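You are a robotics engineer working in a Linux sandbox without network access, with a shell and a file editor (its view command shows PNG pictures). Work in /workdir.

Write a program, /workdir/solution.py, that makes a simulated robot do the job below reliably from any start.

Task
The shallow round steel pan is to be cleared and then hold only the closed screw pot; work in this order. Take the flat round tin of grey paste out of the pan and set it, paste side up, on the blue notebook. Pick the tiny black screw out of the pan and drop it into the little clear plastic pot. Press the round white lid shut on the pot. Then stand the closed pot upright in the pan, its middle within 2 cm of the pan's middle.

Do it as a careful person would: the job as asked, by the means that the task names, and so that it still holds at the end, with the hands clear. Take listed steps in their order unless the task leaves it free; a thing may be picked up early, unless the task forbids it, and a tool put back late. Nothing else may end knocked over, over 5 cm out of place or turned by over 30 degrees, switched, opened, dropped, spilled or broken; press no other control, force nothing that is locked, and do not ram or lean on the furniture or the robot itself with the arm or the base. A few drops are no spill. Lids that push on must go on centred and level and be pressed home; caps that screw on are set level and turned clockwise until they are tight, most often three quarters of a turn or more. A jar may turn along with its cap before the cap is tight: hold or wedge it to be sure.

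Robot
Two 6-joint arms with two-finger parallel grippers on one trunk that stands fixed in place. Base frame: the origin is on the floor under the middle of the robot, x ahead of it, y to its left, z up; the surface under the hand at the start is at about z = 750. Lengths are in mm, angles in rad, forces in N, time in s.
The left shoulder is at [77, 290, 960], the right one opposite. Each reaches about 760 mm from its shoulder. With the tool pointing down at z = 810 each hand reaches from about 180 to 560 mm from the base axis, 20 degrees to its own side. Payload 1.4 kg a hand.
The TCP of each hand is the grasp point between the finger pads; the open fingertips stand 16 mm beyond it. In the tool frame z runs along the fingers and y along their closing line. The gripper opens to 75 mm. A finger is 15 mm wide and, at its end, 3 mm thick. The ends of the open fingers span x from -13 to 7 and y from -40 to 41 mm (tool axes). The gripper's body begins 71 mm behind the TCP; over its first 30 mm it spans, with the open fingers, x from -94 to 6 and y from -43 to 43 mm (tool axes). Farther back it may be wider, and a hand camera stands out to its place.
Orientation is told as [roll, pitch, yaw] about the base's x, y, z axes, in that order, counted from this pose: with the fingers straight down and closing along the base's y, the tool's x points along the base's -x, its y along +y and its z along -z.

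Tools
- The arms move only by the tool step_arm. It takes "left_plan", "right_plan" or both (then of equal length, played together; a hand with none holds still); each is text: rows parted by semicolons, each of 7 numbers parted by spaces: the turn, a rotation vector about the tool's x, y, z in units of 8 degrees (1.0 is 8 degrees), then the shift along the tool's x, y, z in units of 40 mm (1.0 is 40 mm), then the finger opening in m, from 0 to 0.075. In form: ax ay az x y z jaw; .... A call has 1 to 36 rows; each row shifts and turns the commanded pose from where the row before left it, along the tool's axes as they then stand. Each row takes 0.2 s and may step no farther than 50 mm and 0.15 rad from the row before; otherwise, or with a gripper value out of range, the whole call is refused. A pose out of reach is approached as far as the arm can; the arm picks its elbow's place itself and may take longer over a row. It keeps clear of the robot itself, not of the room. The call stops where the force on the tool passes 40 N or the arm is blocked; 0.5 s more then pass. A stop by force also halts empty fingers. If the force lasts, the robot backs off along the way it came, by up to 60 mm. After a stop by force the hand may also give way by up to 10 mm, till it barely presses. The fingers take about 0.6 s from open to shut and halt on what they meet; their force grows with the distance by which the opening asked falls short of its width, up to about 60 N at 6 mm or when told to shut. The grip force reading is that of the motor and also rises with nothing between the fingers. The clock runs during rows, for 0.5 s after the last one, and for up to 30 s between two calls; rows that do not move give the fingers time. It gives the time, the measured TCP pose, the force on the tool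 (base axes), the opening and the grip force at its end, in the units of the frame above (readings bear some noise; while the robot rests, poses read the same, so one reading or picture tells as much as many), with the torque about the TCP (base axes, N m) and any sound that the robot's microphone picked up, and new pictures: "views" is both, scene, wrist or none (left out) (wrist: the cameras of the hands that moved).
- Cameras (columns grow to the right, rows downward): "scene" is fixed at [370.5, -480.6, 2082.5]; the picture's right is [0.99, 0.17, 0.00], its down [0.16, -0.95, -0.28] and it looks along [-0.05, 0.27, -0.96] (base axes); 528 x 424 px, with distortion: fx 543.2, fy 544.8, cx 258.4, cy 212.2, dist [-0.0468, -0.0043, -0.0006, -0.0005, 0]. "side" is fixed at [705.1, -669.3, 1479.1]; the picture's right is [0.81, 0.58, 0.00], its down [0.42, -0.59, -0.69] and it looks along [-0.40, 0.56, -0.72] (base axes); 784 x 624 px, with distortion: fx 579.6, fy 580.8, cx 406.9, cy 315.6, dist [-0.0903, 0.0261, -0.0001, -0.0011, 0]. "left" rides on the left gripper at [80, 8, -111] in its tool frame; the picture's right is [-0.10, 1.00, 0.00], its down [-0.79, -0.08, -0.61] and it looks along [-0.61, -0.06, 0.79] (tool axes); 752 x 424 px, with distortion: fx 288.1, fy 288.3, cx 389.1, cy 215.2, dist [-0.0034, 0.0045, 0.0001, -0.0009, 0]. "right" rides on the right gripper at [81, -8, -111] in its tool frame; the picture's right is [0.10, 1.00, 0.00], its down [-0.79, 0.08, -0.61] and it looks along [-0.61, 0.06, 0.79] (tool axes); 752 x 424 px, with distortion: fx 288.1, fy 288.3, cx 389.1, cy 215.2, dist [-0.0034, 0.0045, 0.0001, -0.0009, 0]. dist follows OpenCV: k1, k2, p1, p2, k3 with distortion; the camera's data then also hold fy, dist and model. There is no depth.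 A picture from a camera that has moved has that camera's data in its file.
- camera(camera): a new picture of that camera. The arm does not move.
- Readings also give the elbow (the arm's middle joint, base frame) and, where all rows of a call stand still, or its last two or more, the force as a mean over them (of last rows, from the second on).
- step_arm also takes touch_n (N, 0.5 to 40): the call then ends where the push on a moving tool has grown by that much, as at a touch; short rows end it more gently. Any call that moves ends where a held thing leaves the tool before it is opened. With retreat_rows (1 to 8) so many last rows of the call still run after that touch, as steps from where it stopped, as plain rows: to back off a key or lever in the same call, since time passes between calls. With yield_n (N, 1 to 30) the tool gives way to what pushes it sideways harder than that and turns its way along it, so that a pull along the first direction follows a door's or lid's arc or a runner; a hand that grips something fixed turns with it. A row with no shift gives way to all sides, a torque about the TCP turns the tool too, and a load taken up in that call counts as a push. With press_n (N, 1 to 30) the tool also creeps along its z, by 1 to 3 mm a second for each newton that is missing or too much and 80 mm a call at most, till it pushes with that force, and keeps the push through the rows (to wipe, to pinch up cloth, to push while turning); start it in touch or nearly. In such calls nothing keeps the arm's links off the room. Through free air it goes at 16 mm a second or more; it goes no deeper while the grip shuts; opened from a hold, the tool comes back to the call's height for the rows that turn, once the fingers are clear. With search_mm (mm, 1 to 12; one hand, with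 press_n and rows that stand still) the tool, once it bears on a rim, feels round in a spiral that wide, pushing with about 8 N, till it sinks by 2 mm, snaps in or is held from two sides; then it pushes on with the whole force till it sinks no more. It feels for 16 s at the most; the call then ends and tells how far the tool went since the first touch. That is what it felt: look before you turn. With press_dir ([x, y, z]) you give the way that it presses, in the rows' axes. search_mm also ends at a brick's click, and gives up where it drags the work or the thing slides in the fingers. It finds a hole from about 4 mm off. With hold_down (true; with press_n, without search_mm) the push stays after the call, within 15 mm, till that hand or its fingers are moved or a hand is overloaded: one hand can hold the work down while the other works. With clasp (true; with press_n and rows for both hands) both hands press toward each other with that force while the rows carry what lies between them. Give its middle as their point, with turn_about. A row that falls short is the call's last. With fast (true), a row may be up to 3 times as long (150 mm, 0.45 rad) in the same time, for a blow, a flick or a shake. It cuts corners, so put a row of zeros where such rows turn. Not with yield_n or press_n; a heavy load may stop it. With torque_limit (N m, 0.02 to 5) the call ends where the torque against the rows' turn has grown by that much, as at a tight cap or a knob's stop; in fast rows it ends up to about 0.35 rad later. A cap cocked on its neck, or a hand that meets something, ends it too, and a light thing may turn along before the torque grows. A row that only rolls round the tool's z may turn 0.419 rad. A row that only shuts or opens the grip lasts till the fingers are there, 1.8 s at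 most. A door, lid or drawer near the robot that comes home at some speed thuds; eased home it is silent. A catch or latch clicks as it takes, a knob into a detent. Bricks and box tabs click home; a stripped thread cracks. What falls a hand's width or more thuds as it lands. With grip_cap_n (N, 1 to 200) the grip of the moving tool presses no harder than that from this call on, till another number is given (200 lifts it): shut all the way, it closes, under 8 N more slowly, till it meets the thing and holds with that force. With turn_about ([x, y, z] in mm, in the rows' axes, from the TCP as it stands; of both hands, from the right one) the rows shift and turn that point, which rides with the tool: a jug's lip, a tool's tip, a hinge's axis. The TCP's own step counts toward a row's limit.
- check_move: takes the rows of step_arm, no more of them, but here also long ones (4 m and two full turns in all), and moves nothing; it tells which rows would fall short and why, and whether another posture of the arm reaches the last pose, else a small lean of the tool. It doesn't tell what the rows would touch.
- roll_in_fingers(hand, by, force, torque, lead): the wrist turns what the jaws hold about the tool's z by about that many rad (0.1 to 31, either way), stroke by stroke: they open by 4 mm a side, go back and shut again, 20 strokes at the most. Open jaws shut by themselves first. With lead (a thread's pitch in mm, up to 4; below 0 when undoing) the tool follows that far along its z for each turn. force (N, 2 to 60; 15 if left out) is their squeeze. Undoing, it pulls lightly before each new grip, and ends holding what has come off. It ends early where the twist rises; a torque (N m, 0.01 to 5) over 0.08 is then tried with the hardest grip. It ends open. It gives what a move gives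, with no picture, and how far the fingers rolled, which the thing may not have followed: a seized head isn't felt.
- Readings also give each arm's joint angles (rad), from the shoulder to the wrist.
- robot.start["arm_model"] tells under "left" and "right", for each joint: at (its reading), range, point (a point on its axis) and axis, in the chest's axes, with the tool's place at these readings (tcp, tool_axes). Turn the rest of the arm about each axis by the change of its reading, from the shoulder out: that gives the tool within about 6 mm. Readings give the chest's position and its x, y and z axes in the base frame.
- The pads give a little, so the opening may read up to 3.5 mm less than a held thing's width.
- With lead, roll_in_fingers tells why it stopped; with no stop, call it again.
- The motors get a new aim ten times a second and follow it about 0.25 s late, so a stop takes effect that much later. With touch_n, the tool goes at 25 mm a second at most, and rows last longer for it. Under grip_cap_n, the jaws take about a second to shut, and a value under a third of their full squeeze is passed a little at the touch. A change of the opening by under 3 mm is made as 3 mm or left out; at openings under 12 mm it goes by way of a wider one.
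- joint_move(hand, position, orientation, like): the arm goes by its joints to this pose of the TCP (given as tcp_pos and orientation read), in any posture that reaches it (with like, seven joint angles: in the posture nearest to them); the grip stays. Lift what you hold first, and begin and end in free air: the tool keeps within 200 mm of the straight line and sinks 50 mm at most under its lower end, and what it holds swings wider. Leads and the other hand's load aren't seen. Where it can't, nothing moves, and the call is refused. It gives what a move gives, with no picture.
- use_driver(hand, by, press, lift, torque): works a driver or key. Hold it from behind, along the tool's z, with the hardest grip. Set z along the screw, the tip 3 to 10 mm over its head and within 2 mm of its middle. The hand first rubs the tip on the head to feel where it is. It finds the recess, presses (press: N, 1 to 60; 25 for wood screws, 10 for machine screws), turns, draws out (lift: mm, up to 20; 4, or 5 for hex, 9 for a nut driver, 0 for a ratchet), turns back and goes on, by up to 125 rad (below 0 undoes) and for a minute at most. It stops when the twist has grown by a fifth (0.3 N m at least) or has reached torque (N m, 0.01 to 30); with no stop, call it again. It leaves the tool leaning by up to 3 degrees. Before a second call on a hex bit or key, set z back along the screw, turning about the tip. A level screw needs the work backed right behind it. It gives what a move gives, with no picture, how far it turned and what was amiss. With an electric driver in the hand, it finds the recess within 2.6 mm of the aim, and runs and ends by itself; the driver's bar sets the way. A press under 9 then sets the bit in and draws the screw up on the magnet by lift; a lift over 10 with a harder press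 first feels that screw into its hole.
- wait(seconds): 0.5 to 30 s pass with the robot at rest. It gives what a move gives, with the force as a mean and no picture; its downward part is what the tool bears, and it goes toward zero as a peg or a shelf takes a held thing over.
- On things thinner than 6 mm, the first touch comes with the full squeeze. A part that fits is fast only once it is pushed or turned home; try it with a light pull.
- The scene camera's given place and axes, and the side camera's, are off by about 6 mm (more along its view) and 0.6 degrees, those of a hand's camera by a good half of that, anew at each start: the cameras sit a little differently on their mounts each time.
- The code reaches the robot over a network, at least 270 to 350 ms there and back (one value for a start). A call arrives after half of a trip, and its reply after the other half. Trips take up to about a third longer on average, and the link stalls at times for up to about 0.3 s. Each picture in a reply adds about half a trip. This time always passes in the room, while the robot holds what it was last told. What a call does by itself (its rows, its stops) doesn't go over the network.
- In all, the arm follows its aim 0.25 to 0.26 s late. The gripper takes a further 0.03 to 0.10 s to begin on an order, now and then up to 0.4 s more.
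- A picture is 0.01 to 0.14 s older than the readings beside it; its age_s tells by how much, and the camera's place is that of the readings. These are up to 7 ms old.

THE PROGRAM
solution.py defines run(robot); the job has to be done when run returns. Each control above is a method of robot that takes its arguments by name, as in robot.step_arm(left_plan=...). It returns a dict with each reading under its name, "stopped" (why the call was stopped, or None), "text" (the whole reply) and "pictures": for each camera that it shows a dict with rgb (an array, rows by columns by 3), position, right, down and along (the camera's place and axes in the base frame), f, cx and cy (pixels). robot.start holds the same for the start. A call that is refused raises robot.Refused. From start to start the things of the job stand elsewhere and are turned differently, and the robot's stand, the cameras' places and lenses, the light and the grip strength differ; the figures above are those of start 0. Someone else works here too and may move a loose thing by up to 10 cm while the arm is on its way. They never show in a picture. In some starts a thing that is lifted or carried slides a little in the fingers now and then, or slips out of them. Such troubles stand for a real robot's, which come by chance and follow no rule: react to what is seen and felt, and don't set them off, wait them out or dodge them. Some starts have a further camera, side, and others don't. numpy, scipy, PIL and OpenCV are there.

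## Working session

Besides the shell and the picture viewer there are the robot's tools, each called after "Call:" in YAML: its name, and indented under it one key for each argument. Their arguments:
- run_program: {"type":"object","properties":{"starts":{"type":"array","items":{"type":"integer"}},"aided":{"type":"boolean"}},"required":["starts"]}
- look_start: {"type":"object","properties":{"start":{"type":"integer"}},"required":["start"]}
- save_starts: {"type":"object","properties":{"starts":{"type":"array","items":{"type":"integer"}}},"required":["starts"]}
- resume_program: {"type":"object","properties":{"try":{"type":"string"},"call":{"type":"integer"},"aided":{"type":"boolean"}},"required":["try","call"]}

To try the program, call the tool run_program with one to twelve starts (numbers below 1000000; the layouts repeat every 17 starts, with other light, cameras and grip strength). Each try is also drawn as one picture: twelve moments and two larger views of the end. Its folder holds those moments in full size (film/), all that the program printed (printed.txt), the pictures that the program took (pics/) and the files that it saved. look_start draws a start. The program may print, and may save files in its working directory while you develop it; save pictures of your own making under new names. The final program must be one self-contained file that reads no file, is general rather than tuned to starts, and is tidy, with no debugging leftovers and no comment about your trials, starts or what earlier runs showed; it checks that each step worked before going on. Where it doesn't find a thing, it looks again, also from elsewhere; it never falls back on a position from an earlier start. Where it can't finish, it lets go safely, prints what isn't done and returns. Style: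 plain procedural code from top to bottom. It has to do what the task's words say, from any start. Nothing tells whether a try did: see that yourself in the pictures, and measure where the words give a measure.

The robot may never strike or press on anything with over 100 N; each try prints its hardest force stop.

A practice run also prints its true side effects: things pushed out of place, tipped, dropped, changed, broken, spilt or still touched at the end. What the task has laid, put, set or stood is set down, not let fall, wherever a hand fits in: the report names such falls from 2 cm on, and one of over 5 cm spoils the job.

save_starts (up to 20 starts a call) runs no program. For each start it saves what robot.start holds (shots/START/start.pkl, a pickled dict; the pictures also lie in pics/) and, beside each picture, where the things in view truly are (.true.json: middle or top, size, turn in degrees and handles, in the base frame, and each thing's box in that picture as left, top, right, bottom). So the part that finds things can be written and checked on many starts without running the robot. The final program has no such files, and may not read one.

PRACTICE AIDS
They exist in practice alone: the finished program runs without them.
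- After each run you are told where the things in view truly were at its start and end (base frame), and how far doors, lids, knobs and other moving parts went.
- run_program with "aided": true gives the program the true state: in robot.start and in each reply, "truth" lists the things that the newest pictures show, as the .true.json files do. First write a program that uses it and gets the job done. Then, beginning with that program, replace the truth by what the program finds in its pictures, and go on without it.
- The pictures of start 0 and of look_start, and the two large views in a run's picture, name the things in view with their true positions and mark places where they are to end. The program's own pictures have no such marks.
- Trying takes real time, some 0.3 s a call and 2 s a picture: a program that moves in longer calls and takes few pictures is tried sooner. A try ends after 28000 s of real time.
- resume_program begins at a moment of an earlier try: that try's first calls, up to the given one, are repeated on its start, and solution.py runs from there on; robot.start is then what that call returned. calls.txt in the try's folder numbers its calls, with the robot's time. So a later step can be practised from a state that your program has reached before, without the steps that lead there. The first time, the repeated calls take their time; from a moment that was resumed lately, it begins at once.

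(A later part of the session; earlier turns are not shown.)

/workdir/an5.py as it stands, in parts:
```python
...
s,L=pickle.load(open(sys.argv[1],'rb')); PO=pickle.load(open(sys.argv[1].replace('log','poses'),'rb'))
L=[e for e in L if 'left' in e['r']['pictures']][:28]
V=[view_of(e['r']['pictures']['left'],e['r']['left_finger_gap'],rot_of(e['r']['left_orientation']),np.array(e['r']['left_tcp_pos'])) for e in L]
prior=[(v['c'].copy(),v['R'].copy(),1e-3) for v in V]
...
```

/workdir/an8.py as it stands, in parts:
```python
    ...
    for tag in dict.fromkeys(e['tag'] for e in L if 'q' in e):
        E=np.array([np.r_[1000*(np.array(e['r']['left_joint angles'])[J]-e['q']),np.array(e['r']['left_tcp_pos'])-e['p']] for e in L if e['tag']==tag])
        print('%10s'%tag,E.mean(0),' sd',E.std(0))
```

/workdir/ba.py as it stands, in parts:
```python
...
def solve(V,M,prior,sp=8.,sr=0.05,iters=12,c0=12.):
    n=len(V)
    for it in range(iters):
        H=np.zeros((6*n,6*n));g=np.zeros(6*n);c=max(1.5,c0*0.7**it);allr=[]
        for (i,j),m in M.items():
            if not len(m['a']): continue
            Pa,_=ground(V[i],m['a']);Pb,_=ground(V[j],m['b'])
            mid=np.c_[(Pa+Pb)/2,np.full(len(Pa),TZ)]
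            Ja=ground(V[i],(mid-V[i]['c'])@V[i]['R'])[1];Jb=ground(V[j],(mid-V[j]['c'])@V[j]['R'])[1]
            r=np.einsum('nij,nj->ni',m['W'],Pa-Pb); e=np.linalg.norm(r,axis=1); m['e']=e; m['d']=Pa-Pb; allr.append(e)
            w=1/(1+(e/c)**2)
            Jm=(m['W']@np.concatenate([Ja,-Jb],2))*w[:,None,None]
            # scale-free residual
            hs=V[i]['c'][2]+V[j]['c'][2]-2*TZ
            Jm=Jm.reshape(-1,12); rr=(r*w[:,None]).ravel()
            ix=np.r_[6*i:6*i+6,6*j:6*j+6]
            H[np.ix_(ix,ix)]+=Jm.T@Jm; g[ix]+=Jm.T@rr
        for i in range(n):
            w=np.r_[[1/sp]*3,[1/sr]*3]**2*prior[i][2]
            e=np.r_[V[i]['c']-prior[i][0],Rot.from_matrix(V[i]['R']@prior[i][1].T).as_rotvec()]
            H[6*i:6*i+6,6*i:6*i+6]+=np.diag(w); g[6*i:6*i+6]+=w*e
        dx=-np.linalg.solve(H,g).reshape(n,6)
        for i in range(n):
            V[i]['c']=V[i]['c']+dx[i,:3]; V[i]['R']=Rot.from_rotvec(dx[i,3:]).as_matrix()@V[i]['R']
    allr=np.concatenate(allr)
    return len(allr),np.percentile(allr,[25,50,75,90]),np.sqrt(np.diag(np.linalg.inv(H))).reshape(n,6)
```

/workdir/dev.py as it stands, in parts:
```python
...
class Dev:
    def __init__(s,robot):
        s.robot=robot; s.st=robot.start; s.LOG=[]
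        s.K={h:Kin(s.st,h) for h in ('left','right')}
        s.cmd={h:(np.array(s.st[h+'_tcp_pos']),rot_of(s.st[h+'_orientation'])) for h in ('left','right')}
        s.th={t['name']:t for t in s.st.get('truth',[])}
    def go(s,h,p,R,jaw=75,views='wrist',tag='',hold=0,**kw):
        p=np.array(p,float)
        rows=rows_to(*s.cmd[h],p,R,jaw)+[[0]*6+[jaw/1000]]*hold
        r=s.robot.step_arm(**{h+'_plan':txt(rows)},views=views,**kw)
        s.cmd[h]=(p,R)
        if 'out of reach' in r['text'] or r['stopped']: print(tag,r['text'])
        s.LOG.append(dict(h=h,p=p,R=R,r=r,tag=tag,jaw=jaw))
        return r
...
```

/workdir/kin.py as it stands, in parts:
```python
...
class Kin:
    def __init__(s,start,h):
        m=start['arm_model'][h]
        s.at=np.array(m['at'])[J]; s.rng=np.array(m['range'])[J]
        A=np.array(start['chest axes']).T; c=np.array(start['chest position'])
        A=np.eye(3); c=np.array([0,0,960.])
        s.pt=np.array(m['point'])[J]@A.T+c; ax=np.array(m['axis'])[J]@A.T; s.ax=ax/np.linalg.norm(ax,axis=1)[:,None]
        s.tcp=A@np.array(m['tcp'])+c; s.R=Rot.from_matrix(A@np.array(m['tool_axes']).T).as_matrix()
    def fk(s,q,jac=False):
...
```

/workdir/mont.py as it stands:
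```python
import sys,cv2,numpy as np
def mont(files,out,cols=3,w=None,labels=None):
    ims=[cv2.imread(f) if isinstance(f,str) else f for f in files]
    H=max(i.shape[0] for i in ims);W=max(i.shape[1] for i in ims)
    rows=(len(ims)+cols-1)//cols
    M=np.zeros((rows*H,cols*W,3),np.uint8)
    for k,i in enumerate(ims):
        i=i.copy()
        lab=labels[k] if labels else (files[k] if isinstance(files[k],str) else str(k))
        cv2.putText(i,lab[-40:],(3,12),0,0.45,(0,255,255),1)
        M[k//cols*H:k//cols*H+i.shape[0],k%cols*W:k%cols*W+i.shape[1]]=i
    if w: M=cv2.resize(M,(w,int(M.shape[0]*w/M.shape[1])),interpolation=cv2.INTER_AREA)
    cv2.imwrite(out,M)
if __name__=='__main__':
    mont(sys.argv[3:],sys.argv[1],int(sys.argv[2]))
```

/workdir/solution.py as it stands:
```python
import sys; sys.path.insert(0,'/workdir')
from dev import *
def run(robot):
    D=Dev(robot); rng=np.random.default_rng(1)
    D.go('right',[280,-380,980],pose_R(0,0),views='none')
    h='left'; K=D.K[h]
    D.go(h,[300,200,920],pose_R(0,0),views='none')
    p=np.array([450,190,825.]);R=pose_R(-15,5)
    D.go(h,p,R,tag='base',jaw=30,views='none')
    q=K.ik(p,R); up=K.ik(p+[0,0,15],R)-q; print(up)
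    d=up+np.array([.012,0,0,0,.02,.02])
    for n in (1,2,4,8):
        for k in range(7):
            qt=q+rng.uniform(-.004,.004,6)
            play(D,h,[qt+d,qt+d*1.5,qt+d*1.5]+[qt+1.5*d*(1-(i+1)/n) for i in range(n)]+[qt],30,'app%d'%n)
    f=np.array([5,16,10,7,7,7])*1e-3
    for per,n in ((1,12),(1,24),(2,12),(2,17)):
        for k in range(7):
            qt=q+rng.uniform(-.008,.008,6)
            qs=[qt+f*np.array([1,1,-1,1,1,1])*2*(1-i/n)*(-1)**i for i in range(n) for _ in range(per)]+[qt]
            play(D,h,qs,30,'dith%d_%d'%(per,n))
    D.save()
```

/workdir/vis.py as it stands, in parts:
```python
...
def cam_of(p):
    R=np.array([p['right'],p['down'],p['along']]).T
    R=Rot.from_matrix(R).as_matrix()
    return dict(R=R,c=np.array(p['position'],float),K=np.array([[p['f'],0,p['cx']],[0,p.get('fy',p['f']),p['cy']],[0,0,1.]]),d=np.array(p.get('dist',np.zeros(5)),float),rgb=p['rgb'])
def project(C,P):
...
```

View /workdir/v/a.png

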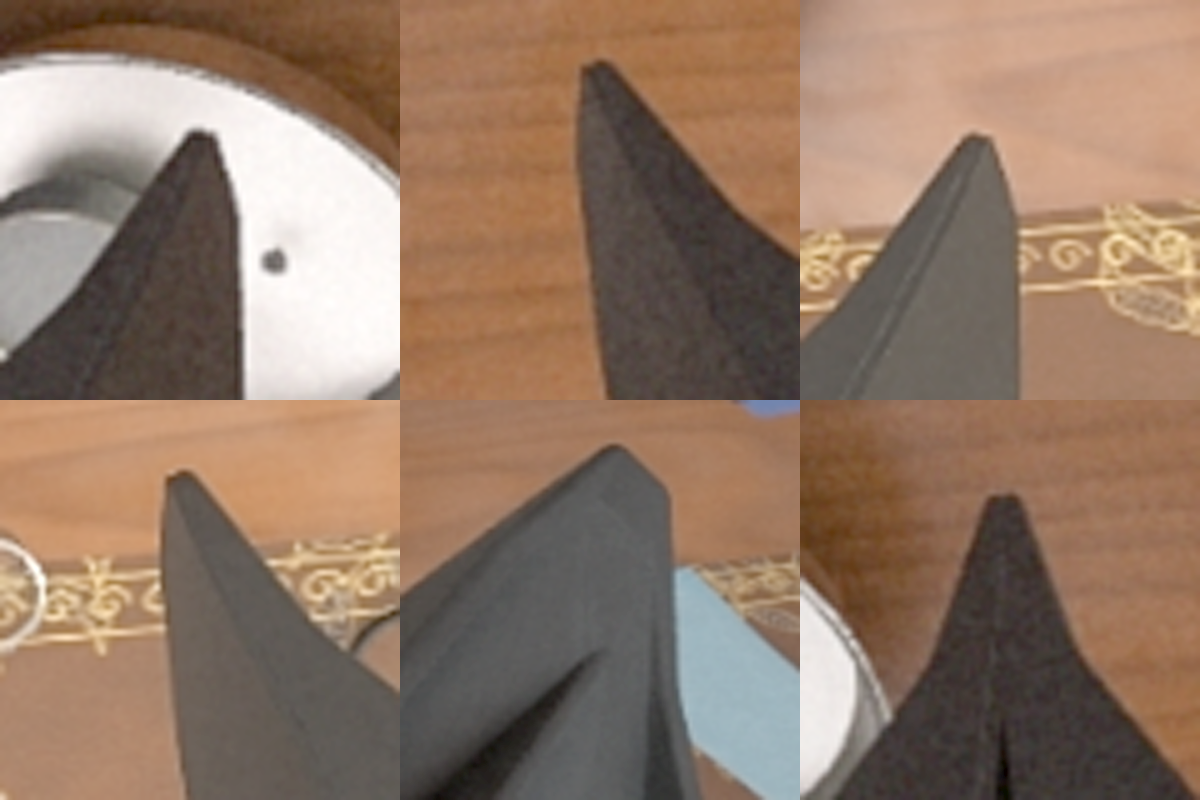

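```bash
cd /workdir; mkdir -p src; cat > src/a_core.py <<'E'
"""Clear the steel pan, shut the screw into its pot and stand the pot in the pan.

The motor readings are centimetres and degrees away from the true pose of a hand, so every hand
picture is placed on a map of the table top by the grain of the wood and the pattern of the cloth.
The things and the fingertips are measured in those pictures. Lengths are in mm.
"""
import cv2
import numpy as np

TABLE = 750.0
MAP_X, MAP_Y = (170, 780), (-540, 640)
UP = np.array([0.0, 0.0, 1.0])
TOOL_DOWN = np.diag([-1.0, 1.0, -1.0])
JOINTS = [0, 1, 3, 4, 5, 6]
SIDE = {"left": 1, "right": -1}
TIP = 16.0  # the fingertips stand this far beyond the TCP
FRICTION = np.array([0.005, 0.016, -0.010, 0.007, 0.007, 0.007])  # play of each joint, rad


class Trouble(Exception):
    """A step could not be done."""


# ---------------------------------------------------------------- geometry

def turn(vector):
    return cv2.Rodrigues(np.asarray(vector, float))[0]


def turn_of(matrix):
    return cv2.Rodrigues(np.asarray(matrix, float))[0].ravel()


def norm(vector):
    return float(np.linalg.norm(vector))


def rotation_of(roll, pitch, yaw):
    return turn([0, 0, yaw]) @ turn([0, pitch, 0]) @ turn([roll, 0, 0]) @ TOOL_DOWN


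def attitude(heading, lean):
    """Tool axes for a heading and a forward lean in degrees; the closing line stays level."""
    return rotation_of(0.0, -np.radians(lean), np.radians(heading))


def point(xy, z):
    return np.array([xy[0], xy[1], z], float)


# ---------------------------------------------------------------- arm model

def new_arm(start, hand):
    model = start["arm_model"][hand]
    chest, origin = turn(turn_of(np.array(start["chest axes"]).T)), np.array(start["chest position"])
    axes = np.array(model["axis"])[JOINTS] @ chest.T
    limits = np.array(model["range"])[JOINTS] + [0.04, -0.04]
    limits[2, 0] = 0.4  # never a stretched elbow
    arm = {"hand": hand, "at": np.array(model["at"])[JOINTS], "limits": limits,
           "points": np.array(model["point"])[JOINTS] @ chest.T + origin,
           "axes": axes / np.linalg.norm(axes, axis=1)[:, None],
           "tcp": chest @ model["tcp"] + origin,
           "tool": turn(turn_of(chest @ np.array(model["tool_axes"]).T)),
           "bias": np.zeros(6), "jaw": 75.0, "mount": np.zeros(3), "placed": False,
           "error": (np.zeros(3), np.zeros(3))}
    take_reading(arm, start)
    arm["command"] = arm["read"]
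    return arm


def forward(arm, q):
    """Position, axes and Jacobian of the tool at the joint angles q."""
    rot, shift, points, axes = np.eye(3), np.zeros(3), [], []
    for origin, axis, angle in zip(arm["points"], arm["axes"], q - arm["at"]):
        points.append(rot @ origin + shift)
        axes.append(rot @ axis)
        step = turn(axis * angle)
        shift, rot = shift + rot @ (origin - step @ origin), rot @ step
    pos, axes = rot @ arm["tcp"] + shift, np.array(axes)
    return pos, rot @ arm["tool"], np.vstack([np.cross(axes, pos - points).T, axes.T])


def inverse(arm, pos, rot, q, slack=0.0):
    """Joint angles nearest to a pose, and how far they miss it; the lean gives way first."""
    low, high = arm["limits"][:, 0] + slack, arm["limits"][:, 1] - slack
    weight = np.array([1, 1, 1, 60, 60, 60.0])
    for _ in range(40):
        here, axes, jacobian = forward(arm, q)
        miss = weight * np.r_[pos - here, turn_of(rot @ axes.T)]
        jacobian = jacobian * weight[:, None]
        for _ in range(3):
            step = np.linalg.solve(jacobian.T @ jacobian + 30 * np.eye(6), jacobian.T @ miss)
            barred = ((q <= low) & (step < 0)) | ((q >= high) & (step > 0))
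            if not barred.any():
                break
            jacobian[:, barred] = 0
        q = np.clip(q + step * min(1.0, 0.3 / max(np.abs(step).max(), 1e-9)), low, high)
        if np.abs(step).max() < 2e-5:
            break
    return q, norm(miss)


def take_reading(arm, reply):
    hand = arm["hand"]
    arm["read"] = (np.array(reply[hand + "_tcp_pos"]), rotation_of(*reply[hand + "_orientation"]))
    arm["q"] = inverse(arm, *arm["read"], np.array(reply[hand + "_joint angles"])[JOINTS], -0.3)[0]
    arm["gap"] = reply[hand + "_finger_gap"]


def swing(arm, pos):
    """Axes of the upright plane in which the arm reaches for pos."""
    out = pos - arm["points"][0]
    return turn([0, 0, np.arctan2(out[1], out[0])])


def to_true(arm, pos, rot):
    """Where the hand truly is at a read pose, by the error that its last picture showed."""
    plane = swing(arm, pos)
    return pos + plane @ arm["error"][0], turn(plane @ arm["error"][1]) @ rot


def to_read(arm, pos, rot):
    plane = swing(arm, pos - swing(arm, pos) @ arm["error"][0])
    return pos - plane @ arm["error"][0], turn(-plane @ arm["error"][1]) @ rot


def pose(arm):
    return to_true(arm, *arm["read"])


# ---------------------------------------------------------------- motion

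def row(before, after, jaw):
    spin = np.degrees(turn_of(before[1].T @ after[1])) / 8
    shift = before[1].T @ (after[0] - before[0]) / 40
    return " ".join("%.5f" % v for v in (*spin, *shift, jaw / 1000))


def play(robot, arm, poses, **options):
    """Send commanded poses as rows. Returns why the arm stopped early, or None."""
    for first in range(0, len(poses), 36):
        part = poses[first:first + 36]
        rows = [row(a, b, arm["jaw"]) for a, b in zip([arm["command"]] + part, part)]
        reply = robot.step_arm(**{arm["hand"] + "_plan": "; ".join(rows)}, views="none", **options)
        take_reading(arm, reply)
        arm["reply"] = reply
        stopped = reply["stopped"] or ("out of reach" if "out of reach" in reply["text"] else None)
        arm["command"] = arm["read"] if stopped else part[-1]
        if stopped:
            return stopped
    return None


def line(arm, pos, rot, stride):
    """Joint angles along the straight way from the commanded pose to a read pose."""
    here, axes = arm["command"]
    spin = turn_of(rot @ axes.T)
    count = int(np.ceil(max(norm(pos - here) / stride, norm(spin) / 0.1, 1)))
    q, way = arm["q"], []
    for share in np.arange(1, count + 1) / count:
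        q = inverse(arm, here + share * (pos - here), turn(share * spin) @ axes, q)[0]
        way.append(q)
    return way


def tremble(q, swings):
    """A dying to and fro within the joints' friction, which leaves each joint on its aim."""
    return [q + FRICTION * 2 * (1 - i / swings) * (-1) ** i for i in range(swings) for _ in range(2)] + [q]


def move(robot, arm, pos, rot, exact=False, stride=30.0, **options):
    """Go straight to a true pose; an exact move ends by shaking off the friction."""
    goal = inverse(arm, *to_read(arm, np.asarray(pos, float), rot), arm["q"])[0]
    aim = goal + arm["bias"]
    way = line(arm, *forward(arm, aim)[:2], stride)
    way += tremble(way[-1], 8) if exact else way[-1:]
    stopped = play(robot, arm, [forward(arm, q)[:2] for q in way], **options)
    if exact and not stopped:
        arm["bias"] = np.clip(arm["bias"] + 0.6 * (goal - arm["q"]), -0.05, 0.05)
    return stopped


def grip(robot, arm, jaw, **options):
    arm["jaw"] = jaw
    return play(robot, arm, [arm["command"]] * 4, **options)


# ---------------------------------------------------------------- cameras

def new_view(picture):
    return {"rgb": picture["rgb"], "centre": np.array(picture["position"], float),
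            "axes": turn(turn_of(np.array([picture["right"], picture["down"], picture["along"]]).T)),
            "lens": np.array([[picture["f"], 0, picture["cx"]],
                              [0, picture.get("fy", picture["f"]), picture["cy"]], [0, 0, 1.0]]),
            "dist": np.array(picture.get("dist", np.zeros(5)), float),
            "free": np.ones(picture["rgb"].shape[:2], np.uint8)}


def project(view, points):
    """Pixels of points; those behind the camera or far to its side land outside the picture."""
    local = ((np.asarray(points) - view["centre"]) @ view["axes"]).astype(np.float32)
    depth = np.maximum(local[..., 2], 1e-3)
    x, y = local[..., 0] / depth, local[..., 1] / depth
    k1, k2, p1, p2, k3 = view["dist"].tolist()
    r2 = np.minimum(x * x + y * y, 3.0)
    bend = 1 + r2 * (k1 + r2 * (k2 + r2 * k3))
    x, y = np.clip(x, -9, 9), np.clip(y, -9, 9)
    (fx, _, cx), (_, fy, cy) = view["lens"][:2].tolist()
    return np.stack([fx * (x * bend + 2 * p1 * x * y + p2 * (r2 + 2 * x * x)) + cx,
                     fy * (y * bend + 2 * p2 * x * y + p1 * (r2 + 2 * y * y)) + cy], -1)


def rays(view, pixels):
    flat = cv2.undistortPoints(np.asarray(pixels, float).reshape(-1, 1, 2), view["lens"], view["dist"])
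    return np.c_[flat.reshape(-1, 2), np.ones(len(flat))] @ view["axes"].T


def sample(image, pixels):
    return cv2.remap(image, pixels[..., 0], pixels[..., 1], cv2.INTER_LINEAR)


def level_grid(xs, ys, z):
    x, y = np.meshgrid(xs, ys, indexing="ij")
    return np.stack([x, y, np.full(x.shape, z)], -1)


def blur(image, sigma, mask=None):
    if mask is None:
        return cv2.GaussianBlur(image, (0, 0), sigma)
    return blur(image * mask, sigma) / np.maximum(blur(mask, sigma), 1e-3)


def hide_gripper(view, arm):
    """Mark the parts of a hand picture that the gripper itself fills."""
    pos, rot = arm["read"]
    half = arm["gap"] / 2
    shapes = [[(12, s * (half + 62), -62), (12, -s * 30, -62), (-40, s * 75, -110), (-40, 0, -110)] for s in (-1, 1)]
    shapes += [[(8, s * (half - 2.5), 19), (8, s * (half + 5), 19), (14, s * (half + 40), -64),
                (14, s * (half - 2.5), -64), (-60, s * (half - 2.5), -64), (-9, s * (half - 2.5), 19)] for s in (-1, 1)]
    for shape in shapes:
        pixels = project(view, (np.array(shape) + arm["mount"]) @ rot.T + pos)
        cv2.fillConvexPoly(view["free"], cv2.convexHull(pixels.astype(np.int32)), 0)


# ---------------------------------------------------------------- map of the table top

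def grain(view):
    """The fine pattern of the table top as seen from above, and how much each place of it counts."""
    smooth = blur(view["rgb"].astype(np.float32), 1.2)
    red, green, blue = cv2.split(smooth)
    bare = (red > 1.12 * blue + 4) & (red > 1.02 * green) & (view["free"] > 0)
    bare &= red > 0.45 * (np.median(red[bare]) if bare.any() else 255)
    bare = cv2.erode(bare.astype(np.uint8), np.ones((5, 5), np.uint8), borderValue=0)
    grid = level_grid(np.arange(*MAP_X), np.arange(*MAP_Y), TABLE)
    pixels = project(view, grid)
    depth = (grid - view["centre"]) @ view["axes"][:, 2]
    coarse = (depth ** 2 / view["lens"][0, 0] / (view["centre"][2] - TABLE)).astype(np.float32)
    mask = ((sample(bare, pixels) > 0) & (coarse < 3.5)).astype(np.float32)
    light = sample(blur(np.log(view["rgb"][..., :2].sum(2, dtype=np.float32) + 20), 0.7), pixels)
    return (blur(light, 1.0, mask) - blur(light, 4.0, mask)) * mask, mask / np.maximum(coarse, 0.8) ** 4


def add_to_map(table, view):
    pattern, weight = grain(view)
    table["sum"] = table.get("sum", 0) + pattern * weight
    table["weight"] = table.get("weight", 0) + weight


def match_patches(table, view, reach, half=16, stride=18):
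    """Rays of the view, the places of the map that they meet and how well each place is pinned."""
    pattern, weight = grain(view)
    known = table["sum"] / np.maximum(table["weight"], 1e-9)
    cover = cv2.blur(((weight > 0) & (table["weight"] > 0)).astype(np.float32), (2 * half + 1,) * 2)
    edge, found = half + reach, []
    for i in range(edge, pattern.shape[0] - edge, stride):
        for j in range(edge, pattern.shape[1] - edge, stride):
            if cover[i, j] < 0.85 or weight[i, j] == 0:
                continue
            score = cv2.matchTemplate(known[i - edge:i + edge + 1, j - edge:j + edge + 1],
                                      pattern[i - half:i + half + 1, j - half:j + half + 1], cv2.TM_CCOEFF_NORMED)
            a, b = np.unravel_index(score.argmax(), score.shape)
            if score[a, b] < 0.5 or min(a, b) == 0 or max(a, b) == 2 * reach:
                continue
            s = score[a - 1:a + 2, b - 1:b + 2].astype(float)
            twist = (s[2, 2] + s[0, 0] - s[0, 2] - s[2, 0]) / 4
            sharp, ways = np.linalg.eigh([[2 * s[1, 1] - s[2, 1] - s[0, 1], -twist],
                                          [-twist, 2 * s[1, 1] - s[1, 2] - s[1, 0]]])
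            sharp = np.maximum(sharp, 0)
            fine = ways @ np.clip(ways.T @ [s[2, 1] - s[0, 1], s[1, 2] - s[1, 0]] / 2 / (sharp + 1e-3), -1, 1)
            pin = (ways * np.sqrt(np.maximum(sharp - 0.1 * sharp[1], 0) * 25 / (1.05 - s[1, 1]))).T
            seen = np.array([MAP_X[0] + i, MAP_Y[0] + j])
            found.append(np.r_[(point(seen, TABLE) - view["centre"]) @ view["axes"],
                               seen + [a - reach, b - reach] + fine, pin.ravel() * min(weight[i, j], 1) ** 0.25])
    found = np.array(found).reshape(-1, 9)
    return found[:, :3], found[:, 3:5], found[:, 5:].reshape(-1, 2, 2)


def fit_view(view, matches, guess, reach):
    """Move the camera till its rays meet their places. Returns how many of them do."""
    local, places, pins = matches
    for step in range(12):
        ray = local @ view["axes"].T
        ray *= ((TABLE - view["centre"][2]) / ray[:, 2])[:, None]
        miss = np.einsum("nij,nj->ni", pins, (view["centre"] + ray)[:, :2] - places)
        slide = np.zeros((len(ray), 2, 3))
        slide[:, 0, 0] = slide[:, 1, 1] = 1
        slide[:, :, 2] = -ray[:, :2] / ray[:, 2:]
        size = np.linalg.norm(miss, axis=1)
        trust = 1 / (1 + (size / max(1.5, 2 * reach * 0.7 ** step)) ** 2)
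        jacobian = (pins @ np.concatenate([slide, np.cross(ray[:, None], slide)], 2) * trust[:, None, None]).reshape(-1, 6)
        stiff = np.repeat([1 / 6.0, 1 / 0.02], 3) ** 2
        off = np.r_[view["centre"] - guess[0], turn_of(view["axes"] @ guess[1].T)]
        change = np.linalg.solve(jacobian.T @ jacobian + np.diag(stiff),
                                 -jacobian.T @ (miss * trust[:, None]).ravel() - stiff * off)
        view["centre"], view["axes"] = view["centre"] + change[:3], turn(change[3:]) @ view["axes"]
    return int((size < 1.2).sum())


def outline(view, border=0):
    """A coarse picture of the table top from above, without its shading."""
    pixels = project(view, level_grid(np.arange(MAP_X[0] - border, MAP_X[1] + border, 4.0),
                                      np.arange(MAP_Y[0] - border, MAP_Y[1] + border, 4.0), TABLE))
    if "tones" not in view:
        view["tones"] = blur(np.log(view["rgb"][..., :2].sum(2, dtype=np.float32) + 20), 1.2)
    mask, light = (sample(view["free"], pixels) > 0).astype(np.float32), sample(view["tones"], pixels)
    return np.tanh(8 * (blur(light, 0.8, mask) - blur(light, 3.0, mask))) * mask


def place_roughly(table, view, pivot):
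    """Try every likely lean and shift of the camera against the overhead picture."""
    known, best = outline(table["scene"], 60), (-1.0,)
    centre, axes = view["centre"], view["axes"]
    for spin in np.radians(np.mgrid[-9:10:3, -9:10:3, -6:7:3].reshape(3, -1).T):
        view["centre"], view["axes"] = pivot + turn(spin) @ (centre - pivot), turn(spin) @ axes
        seen = outline(view)
        score = cv2.matchTemplate(known, seen, cv2.TM_CCORR) / max(norm(seen), 1.0)
        if score.max() > best[0]:
            shift = 4.0 * np.array(np.unravel_index(score.argmax(), score.shape)) - 60
            best = (score.max(), view["centre"] + point(shift, 0), view["axes"])
    view["centre"], view["axes"] = best[1:]


def look(robot, table, arm):
    """A hand picture with the camera's true place; it also renews the arm's error."""
    view = new_view(robot.camera(camera=arm["hand"])["pictures"][arm["hand"]])
    hide_gripper(view, arm)
    pos, rot = arm["read"]
    offset, aim = rot.T @ (view["centre"] - pos) - arm["mount"], rot.T @ view["axes"]
    for rough in (not arm["placed"], True):
        true_pos, true_rot = pose(arm)
        view["centre"], view["axes"] = true_pos + true_rot @ offset, true_rot @ aim
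        if rough:
            place_roughly(table, view, true_pos)
        for reach in (20, 8, 4) if rough else (12, 4):
            guess = (view["centre"], view["axes"])
            matches = match_patches(table, view, reach)
            agree = fit_view(view, matches, guess, reach)
        view["placed"] = agree >= max(12, 0.5 * len(matches[0]))
        if view["placed"] or rough:
            break
    view["agree"] = (agree, len(matches[0]))
    if view["placed"]:
        plane, true_rot = swing(arm, pos), view["axes"] @ aim.T
        arm["error"] = (plane.T @ (view["centre"] - true_rot @ offset - pos), plane.T @ turn_of(true_rot @ rot.T))
        arm["placed"] = True
        add_to_map(table, view)
    else:
        true_pos, true_rot = pose(arm)
        view["centre"], view["axes"] = true_pos + true_rot @ offset, true_rot @ aim
    return view
E
cat > src/harness.py <<'E'


# ======== dev harness
import pickle as _pk, traceback as _tb, time as _tm
_run = run
VIEWS = []
_look = look
def look(robot, table, arm, *a, **k):
    v = _look(robot, table, arm, *a, **k)
    VIEWS.append(dict(hand=arm['hand'], call=len(robot.log)-1, centre=v['centre'], axes=v['axes'], placed=v['placed'], agree=v.get('agree'), pose=pose(arm), read=arm['read'], gap=arm['gap'], mount=arm['mount'], tag=TAG[0]))
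    return v
TAG=['']
class _Rec:
    def __init__(s, robot):
        s._r = robot; s.start = robot.start; s.Refused = robot.Refused; s.log = []
    def __getattr__(s, name):
        def f(**k):
            r = getattr(s._r, name)(**k)
            s.log.append((name, k, r))
            if r.get('stopped') or 'out of reach' in r['text'] or 'sound' in r['text'] or 'heard' in r['text']:
                print('   [call %d %s t=%s] %s' % (len(s.log), name, r.get('time_s'), ' | '.join(l for l in r['text'].split('\n') if not l.startswith(('left_', 'right_', 'chest', 'time_s', 'left joints', 'right joints')))))
            return r
        return f
def run(robot):
    rec = _Rec(robot); t = _tm.process_time()
    np.set_printoptions(precision=1, suppress=True, linewidth=200)
    try:
        _run(rec)
    except Exception:
        _tb.print_exc(); print(_tb.format_exc())
    print('cpu', round(_tm.process_time() - t))
    _pk.dump((robot.start, rec.log, VIEWS), open('log.pkl', 'wb'))
E
cat > src/x_collect.py <<'E'

def lean_for(arm, xy, heading, zs):
    for lean in range(0, 45, 3):
        if all(inverse(arm, *to_read(arm, point(xy, z), attitude(heading, lean)), arm['at'], 0.06)[1] < 0.1 for z in zs):
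            return lean
    return 40
def radial(arm, xy):
    d = np.array(xy[:2]) - arm['points'][0][:2]
    return np.degrees(np.arctan2(d[1], d[0]))
def run(robot):
    arms = {h: new_arm(robot.start, h) for h in SIDE}
    for h, arm in arms.items():
        move(robot, arm, [270, SIDE[h] * 430, 970], attitude(0, 0), stride=40)
    r = robot.camera(camera='scene')
    th = {t['name']: np.array(t.get('centre', t.get('top'))) for t in r['truth']}
    table = {'scene': new_view(r['pictures']['scene'])}
    add_to_map(table, table['scene'])
    def shot(arm, tag):
        TAG[0] = tag
        v = look(robot, table, arm)
        print(tag, v['placed'], v['agree'], arm['error'][0], np.degrees(arm['error'][1]), pose(arm)[0])
    def over(arm, name, zs, heading=None, jaw=75, back=0):
        xy = th[name]; hd = radial(arm, xy) if heading is None else heading
        rot = attitude(hd, lean_for(arm, xy, hd, (780, 830)))
        for z in zs:
            arm['jaw'] = jaw
            move(robot, arm, point(xy, z), rot, exact=True); shot(arm, name + ' %d' % z)
    for h in ('right', 'left'):
        arm = arms[h]
        move(robot, arm, [360, SIDE[h] * 150, 930], attitude(-SIDE[h] * 20, -5)); shot(arm, 'survey')
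        if h == 'right':
            over(arm, 'thermal paste tin', (850, 815), 65, 56)
            move(robot, arm, pose(arm)[0] + 30 * UP, pose(arm)[1])
            over(arm, 'notebook', (840,))
        else:
            over(arm, 'screw pot', (860, 812), jaw=60)
            over(arm, 'screw pot lid', (830, 795), jaw=55)
            move(robot, arm, pose(arm)[0] + 50 * UP, pose(arm)[1])
            th['s'] = th['steel parts dish'] + [0, 18, 0]
            over(arm, 's', (850, 812), jaw=30)
        move(robot, arm, pose(arm)[0] + 40 * UP, pose(arm)[1])
        move(robot, arm, [270, SIDE[h] * 430, 970], attitude(0, 0), stride=40)
E
cat > mk.sh <<'E'
#!/bin/bash
cd /workdir/src; cat "$@" > ../solution.py; python3 -m py_compile ../solution.py
E
chmod +x mk.sh; ./mk.sh a_core.py x_collect.py harness.py
```

```text
(no output)
```

Call:
run_program:
  starts: [5,18]
  aided: true

```text
start 5: the program ran to its end; ended at 66 s after 25 calls; force stops 0; side effects: none; picture: runs/005_start5/film.png
truly, at the start (base frame, mm): thermal paste tin middle [500.0, 53.0, 766.0], turned 90.0 degrees; notebook middle [460.0, -205.0, 756.0], turned 78.0 degrees; screw pot middle [466.0, 297.0, 761.0], turned 84.0 degrees; parts dish top [500.0, 70.0, 760.0], turned 90.0 degrees; screw pot lid middle [420.0, 190.0, 754.0], turned 90.0 degrees; steel parts dish middle [500.0, 70.0, 766.0], turned 90.0 degrees
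truly, at the end (base frame, mm): thermal paste tin middle [500.0, 53.0, 766.0], turned 90.0 degrees; notebook middle [460.0, -205.0, 756.0], turned 78.0 degrees; screw pot middle [466.0, 297.0, 761.0], turned 84.0 degrees; parts dish top [500.0, 70.0, 760.0], turned 90.0 degrees; screw pot lid middle [420.0, 190.0, 754.0], turned 90.0 degrees; steel parts dish middle [500.0, 70.0, 766.0], turned 90.0 degrees; paste spreader middle [660.0, -33.0, 754.0], turned 94.0 degrees; laptop charging plug middle [735.0, 289.0, 755.0], turned -180.0 degrees; laptop bottom cover middle [828.0, 46.0, 756.0], turned 90.0 degrees; DVD drive middle [818.0, 35.0, 764.0], turned 94.0 degrees; charger lead middle [721.0, 498.0, 753.0]
truly, parts that move: test button slides from 0 (shut) to 2 (open) mm: -0 at the start, -0 to -0 on the way, -0 at the end; erase button slides from 0 (shut) to 2 (open) mm: -0 at the start, -0 to -0 on the way, -0 at the end
survey True (12, 21) [ 22.2 -62.3   4.4] [10.3  4.4  2.5] [ 409.2 -194.5  936.9]
thermal paste tin 850 True (14, 21) [  8.4 -56.7   7.5] [ 8.5  4.8 -0.1] [486.2  47.1 850.7]
thermal paste tin 815 True (117, 142) [  4.2 -44.1   0.2] [ 7.3  4.9 -0.3] [491.1  61.1 816.1]
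notebook 840 True (15, 25) [ 22.4 -35.5 -14.3] [8.3 4.  1.2] [ 471.2 -192.8  824.5]
survey False (27, 76) [0. 0. 0.] [0. 0. 0.] [360.3 151.1 932.1]
screw pot 860 True (109, 118) [-6.3  1.6  1.6] [-0.5  6.  -1.1] [459.9 299.3 861.1]
screw pot 812 True (125, 149) [-4.2  1.9 -0.1] [-0.5  6.3 -1.1] [466.8 297.1 808.6]
screw pot lid 830 True (100, 124) [-3.7 10.6 -0.5] [-0.2  6.3 -0.9] [422.8 198.1 831.8]
screw pot lid 795 True (84, 112) [-3.6 10.5 -0.2] [-0.2  6.3 -1. ] [419.8 190.3 795.4]
Traceback (most recent call last):
  File "solution.py", line 440, in run
    _run(rec)
    ~~~~^^^^^
  File "solution.py", line 409, in run
    th['s'] = th['steel parts dish'] + [0, 18, 0]
              ~~^^^^^^^^^^^^^^^^^^^^
KeyError: 'steel parts dish'
Traceback (most recent call last):
  File "solution.py", line 440, in run
    _run(rec)
    ~~~~^^^^^
  File "solution.py", line 409, in run
    th['s'] = th['steel parts dish'] + [0, 18, 0]
              ~~^^^^^^^^^^^^^^^^^^^^
KeyError: 'steel parts dish'

cpu 6

start 18: the program ran to its end; ended at 63 s after 25 calls; force stops 0; side effects: none; picture: runs/005_start18/film.png
truly, at the start (base frame, mm): thermal paste tin middle [400.0, -47.0, 766.0], turned 90.0 degrees; notebook middle [306.0, -187.0, 756.0], turned 92.0 degrees; cover screw middle [400.0, -12.0, 762.0], turned 90.0 degrees; screw pot middle [381.0, 141.0, 761.0], turned -68.0 degrees; parts dish top [400.0, -30.0, 760.0], turned 90.0 degrees; steel parts dish middle [400.0, -30.0, 766.0], turned 90.0 degrees; screw pot lid middle [320.0, 90.0, 754.0], turned 90.0 degrees; paste spreader middle [560.0, -132.0, 754.0], turned 94.0 degrees; laptop charging plug middle [635.0, 189.0, 755.0], turned -180.0 degrees; cleaning cloth middle [565.0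, -392.0, 751.0], its own corners [[645.0, -431.0, 751.0], [644.0, -431.0, 752.0], [485.0, -427.0, 752.0], [486.0, -428.0, 751.0]], 54% lying open; DVD drive middle [718.0, -65.0, 764.0], turned 94.0 degrees; laptop bottom cover middle [729.0, -54.0, 756.0], turned 90.0 degrees
truly, at the end (base frame, mm): thermal paste tin middle [400.0, -47.0, 766.0], turned 90.0 degrees; notebook middle [306.0, -187.0, 756.0], turned 92.0 degrees; cover screw middle [400.0, -12.0, 762.0], turned 90.0 degrees; screw pot middle [381.0, 141.0, 761.0], turned -68.0 degrees; parts dish top [400.0, -30.0, 760.0], turned 90.0 degrees; screw pot lid middle [320.0, 90.0, 754.0], turned 90.0 degrees; steel parts dish middle [400.0, -30.0, 766.0], turned 90.0 degrees; paste spreader middle [560.0, -132.0, 754.0], turned 94.0 degrees; laptop charging plug middle [635.0, 189.0, 755.0], turned -180.0 degrees; cleaning cloth middle [565.0, -392.0, 751.0], its own corners [[645.0, -431.0, 751.0], [644.0, -431.0, 752.0], [485.0, -427.0, 752.0], [486.0, -428.0, 751.0]], 54% lying open; laptop bottom cover middle [729.0, -54.0, 756.0], turned 90.0 degrees; charger lead middle [620.0, 399.0, 753.0]; DVD drive middle [718.0, -65.0, 764.0], turned 94.0 degrees
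truly, parts that move: test button slides from 0 (shut) to 2 (open) mm: -0 at the start, -0 to -0 on the way, -0 at the end; erase button slides from 0 (shut) to 2 (open) mm: -0 at the start, -0 to -0 on the way, -0 at the end
survey True (159, 198) [ 4.4 -2.  -4.8] [-0.3 -1.8 -0.2] [ 362.2 -151.2  926.5]
thermal paste tin 850 True (114, 139) [ 2.8 -0.5 -5.1] [-0.2 -1.4  0. ] [398.8 -47.  850.5]
thermal paste tin 815 True (118, 130) [ 2.9 -1.3 -4.7] [-0.2 -1.3 -0. ] [399.7 -48.7 815. ]
notebook 840 True (133, 145) [ 5.2 -1.2 -3.3] [-0.2 -1.7  0.1] [ 308.5 -186.3  841.1]
survey True (217, 278) [ 7.   0.8 -5.8] [ 2.8 -0.6 -1.9] [367.4 149.9 926.2]
screw pot 860 True (235, 269) [ 6.4 -0.5 -5. ] [ 2.9 -0.4 -2. ] [379.1 140.9 860.7]
screw pot 812 True (152, 176) [ 6.2 -0.1 -4.6] [ 2.9 -0.4 -1.9] [380.5 142.4 810.4]
screw pot lid 830 True (126, 153) [ 7.5  2.1 -5.3] [ 3.1 -0.3 -1.8] [324.1  89.3 830.5]
screw pot lid 795 True (130, 144) [ 7.8  2.4 -4.7] [ 3.1 -0.3 -1.9] [318.3  90.6 796.3]
Traceback (most recent call last):
  File "solution.py", line 440, in run
    _run(rec)
    ~~~~^^^^^
  File "solution.py", line 409, in run
    th['s'] = th['steel parts dish'] + [0, 18, 0]
              ~~^^^^^^^^^^^^^^^^^^^^
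KeyError: 'steel parts dish'
Traceback (most recent call last):
  File "solution.py", line 440, in run
    _run(rec)
    ~~~~^^^^^
  File "solution.py", line 409, in run
    th['s'] = th['steel parts dish'] + [0, 18, 0]
              ~~^^^^^^^^^^^^^^^^^^^^
KeyError: 'steel parts dish'

cpu 5
```

```bash
cd /workdir; cat > lib.py <<'E'
import pickle,sys,glob,time
def load(*names):
    g={}
    for n in names: exec(compile(open('/workdir/src/'+n).read(),n,'exec'),g)
    return g
E
cat > t1.py <<'E'
from lib import *
globals().update(load('a_core.py'))
from mont import mont
st,log,V=pickle.load(open('runs/005_start5/log.pkl','rb'))
sc=[r for n,k,r in log if n=='camera' and k['camera']=='scene'][0]
table={'scene':new_view(sc['pictures']['scene'])}
ims=[sc['pictures']['scene']['rgb'][...,::-1].copy()]
def g(o): return cv2.resize(cv2.cvtColor((o*127+128).astype(np.uint8),cv2.COLOR_GRAY2BGR),None,fx=2.5,fy=2.5)
ims.append(g(outline(table['scene'])))
for v in (V[0],V[4]):
    r=log[v['call']][2]; arm=new_arm(st,v['hand']); take_reading(arm,r)
    view=new_view(r['pictures'][v['hand']]); hide_gripper(view,arm)
    im=view['rgb'][...,::-1].copy(); im[view['free']==0,1]+=60
    ims+= [im,g(outline(view))]
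mont(ims,'v/a.png',2,labels=['']*6)
E
python3 t1.py
```

```text
Traceback (most recent call last):
  File "/workdir/t1.py", line 11, in <module>
    r=log[v['call']][2]; arm=new_arm(st,v['hand']); take_reading(arm,r)
                                                    ~~~~~~~~~~~~^^^^^^^
  File "a_core.py", line 105, in take_reading
KeyError: 'right_tcp_pos'
```

View /workdir/v/a.png

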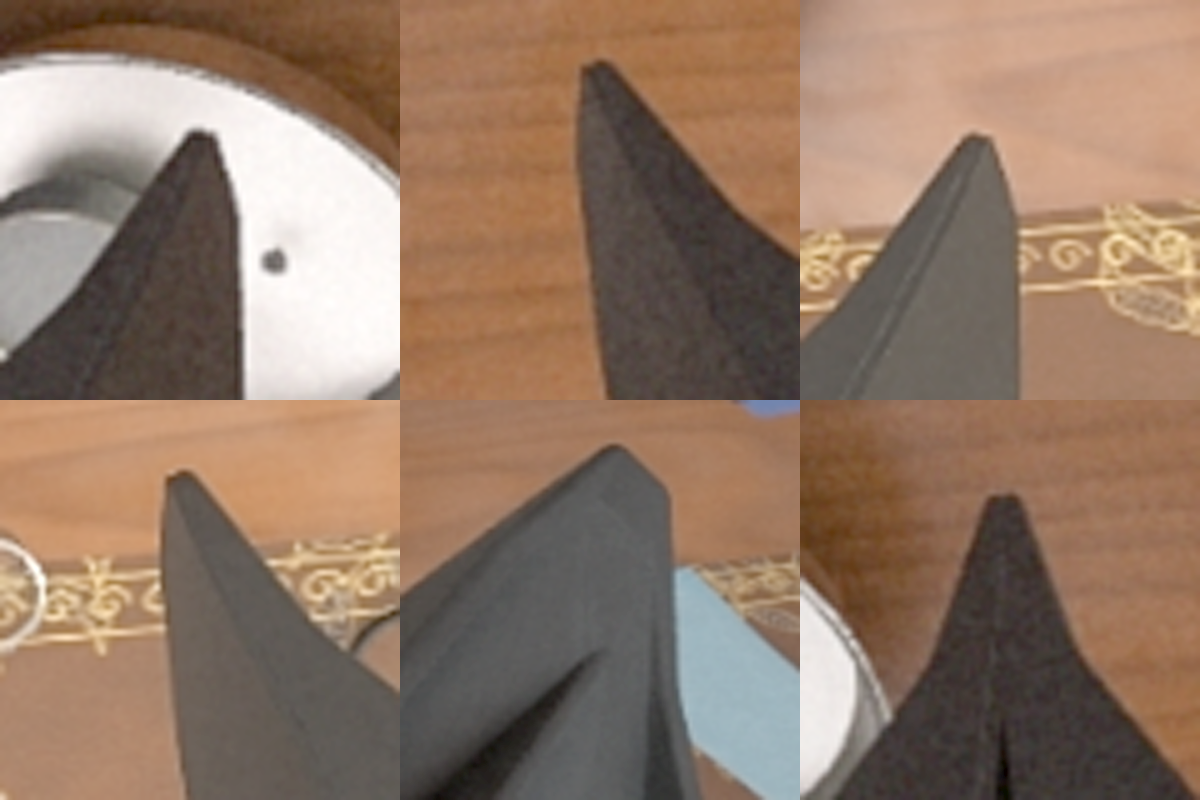

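```bash
cd /workdir; sed -i "s/take_reading(arm,r)/take_reading(arm,log[v['call']-1][2])/" t1.py; python3 t1.py
```

```text
(no output)
```

View /workdir/v/a.png

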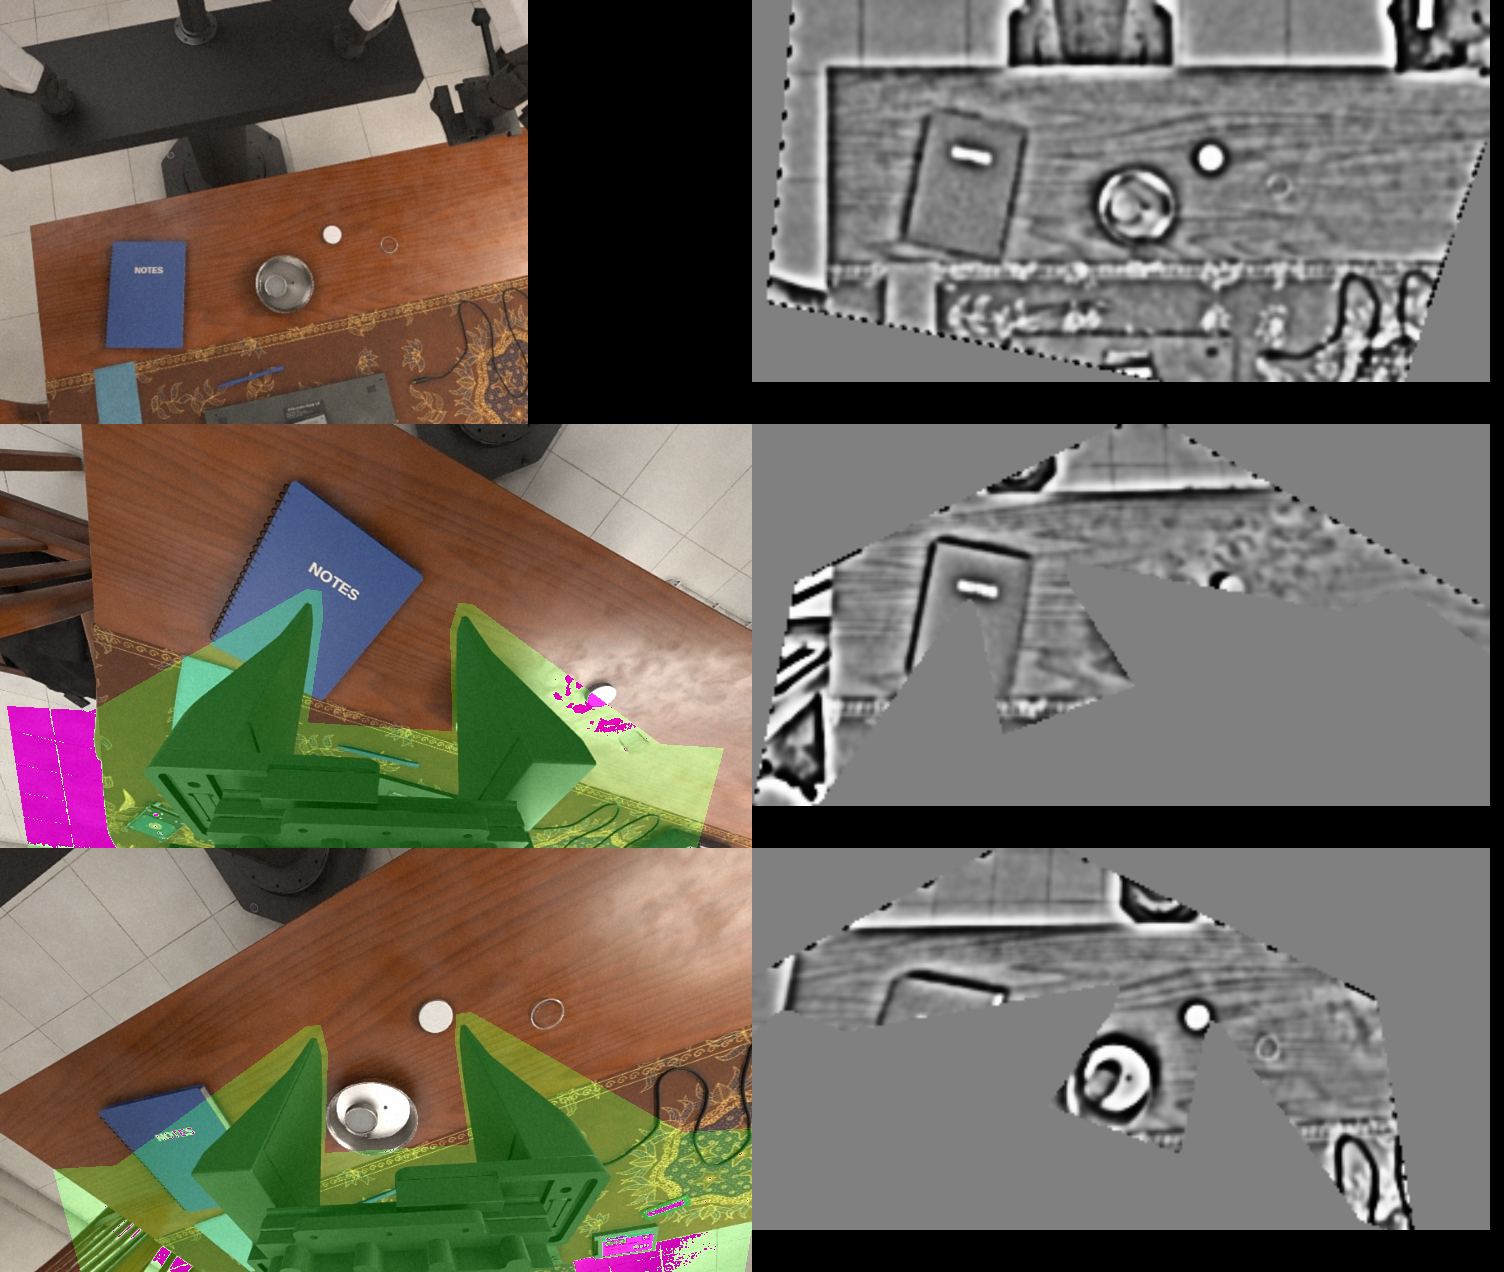

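```bash
cd /workdir; cat > t2.py <<'E'
from lib import *
globals().update(load('a_core.py'))
np.set_printoptions(precision=1,suppress=True,linewidth=200)
s,L=pickle.load(open('runs/002_start0/log.pkl','rb'))
r=L[5][3]; arm=new_arm(s,'left'); take_reading(arm,r); v=new_view(r['pictures']['left']); p,R=arm['read']
for uv,d in [((311,186),None),((467,173),None),((319,215),0),((183,323),86),((232,395),68),((318,360),0),((575,265),90),((622,320),73),((592,390),60),((500,205),111),((463,190),0),((482,315),0),((398,323),70),((250,372),65),((535,345),65),((222,423),55),((570,423),55),((250,255),105)]:
    ray=R.T@rays(v,[uv])[0]; c=R.T@(v['centre']-p)
    if d is None: d=(16-c[2])/ray[2]
    if d==0: d=(np.sign(ray[1])*37.5-c[1])/ray[1]
    print(uv,round(d),c+d*ray)
E
python3 t2.py
```

```text
(311, 186) 148 [  6.1 -40.   16. ]
(467, 173) 143 [ 5.9 39.2 16. ]
(319, 215) 149 [ -6.8 -37.5   7.9]
(183, 323) 86 [  8.8 -61.2 -61.8]
(232, 395) 68 [  9.3 -36.6 -82.3]
(318, 360) 131 [-47.8 -37.5 -46.9]
(575, 265) 90 [  7.6  58.9 -48.5]
(622, 320) 73 [  9.2  60.  -68.7]
(592, 390) 60 [ 11.   43.3 -85. ]
(500, 205) 111 [ 11.7  43.8 -20. ]
(463, 190) 148 [-3.2 37.5 14.7]
(482, 315) 128 [-36.2  37.5 -36.3]
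(398, 323) 70 [ 16.9   3.5 -70.9]
(250, 372) 65 [ 16.1 -30.2 -80.4]
(535, 345) 65 [ 14.5  34.3 -76.7]
(222, 423) 55 [ 18.9 -30.4 -90.9]
(570, 423) 55 [ 12.3  35.7 -91. ]
(250, 255) 105 [ 10.1 -50.2 -36. ]
```

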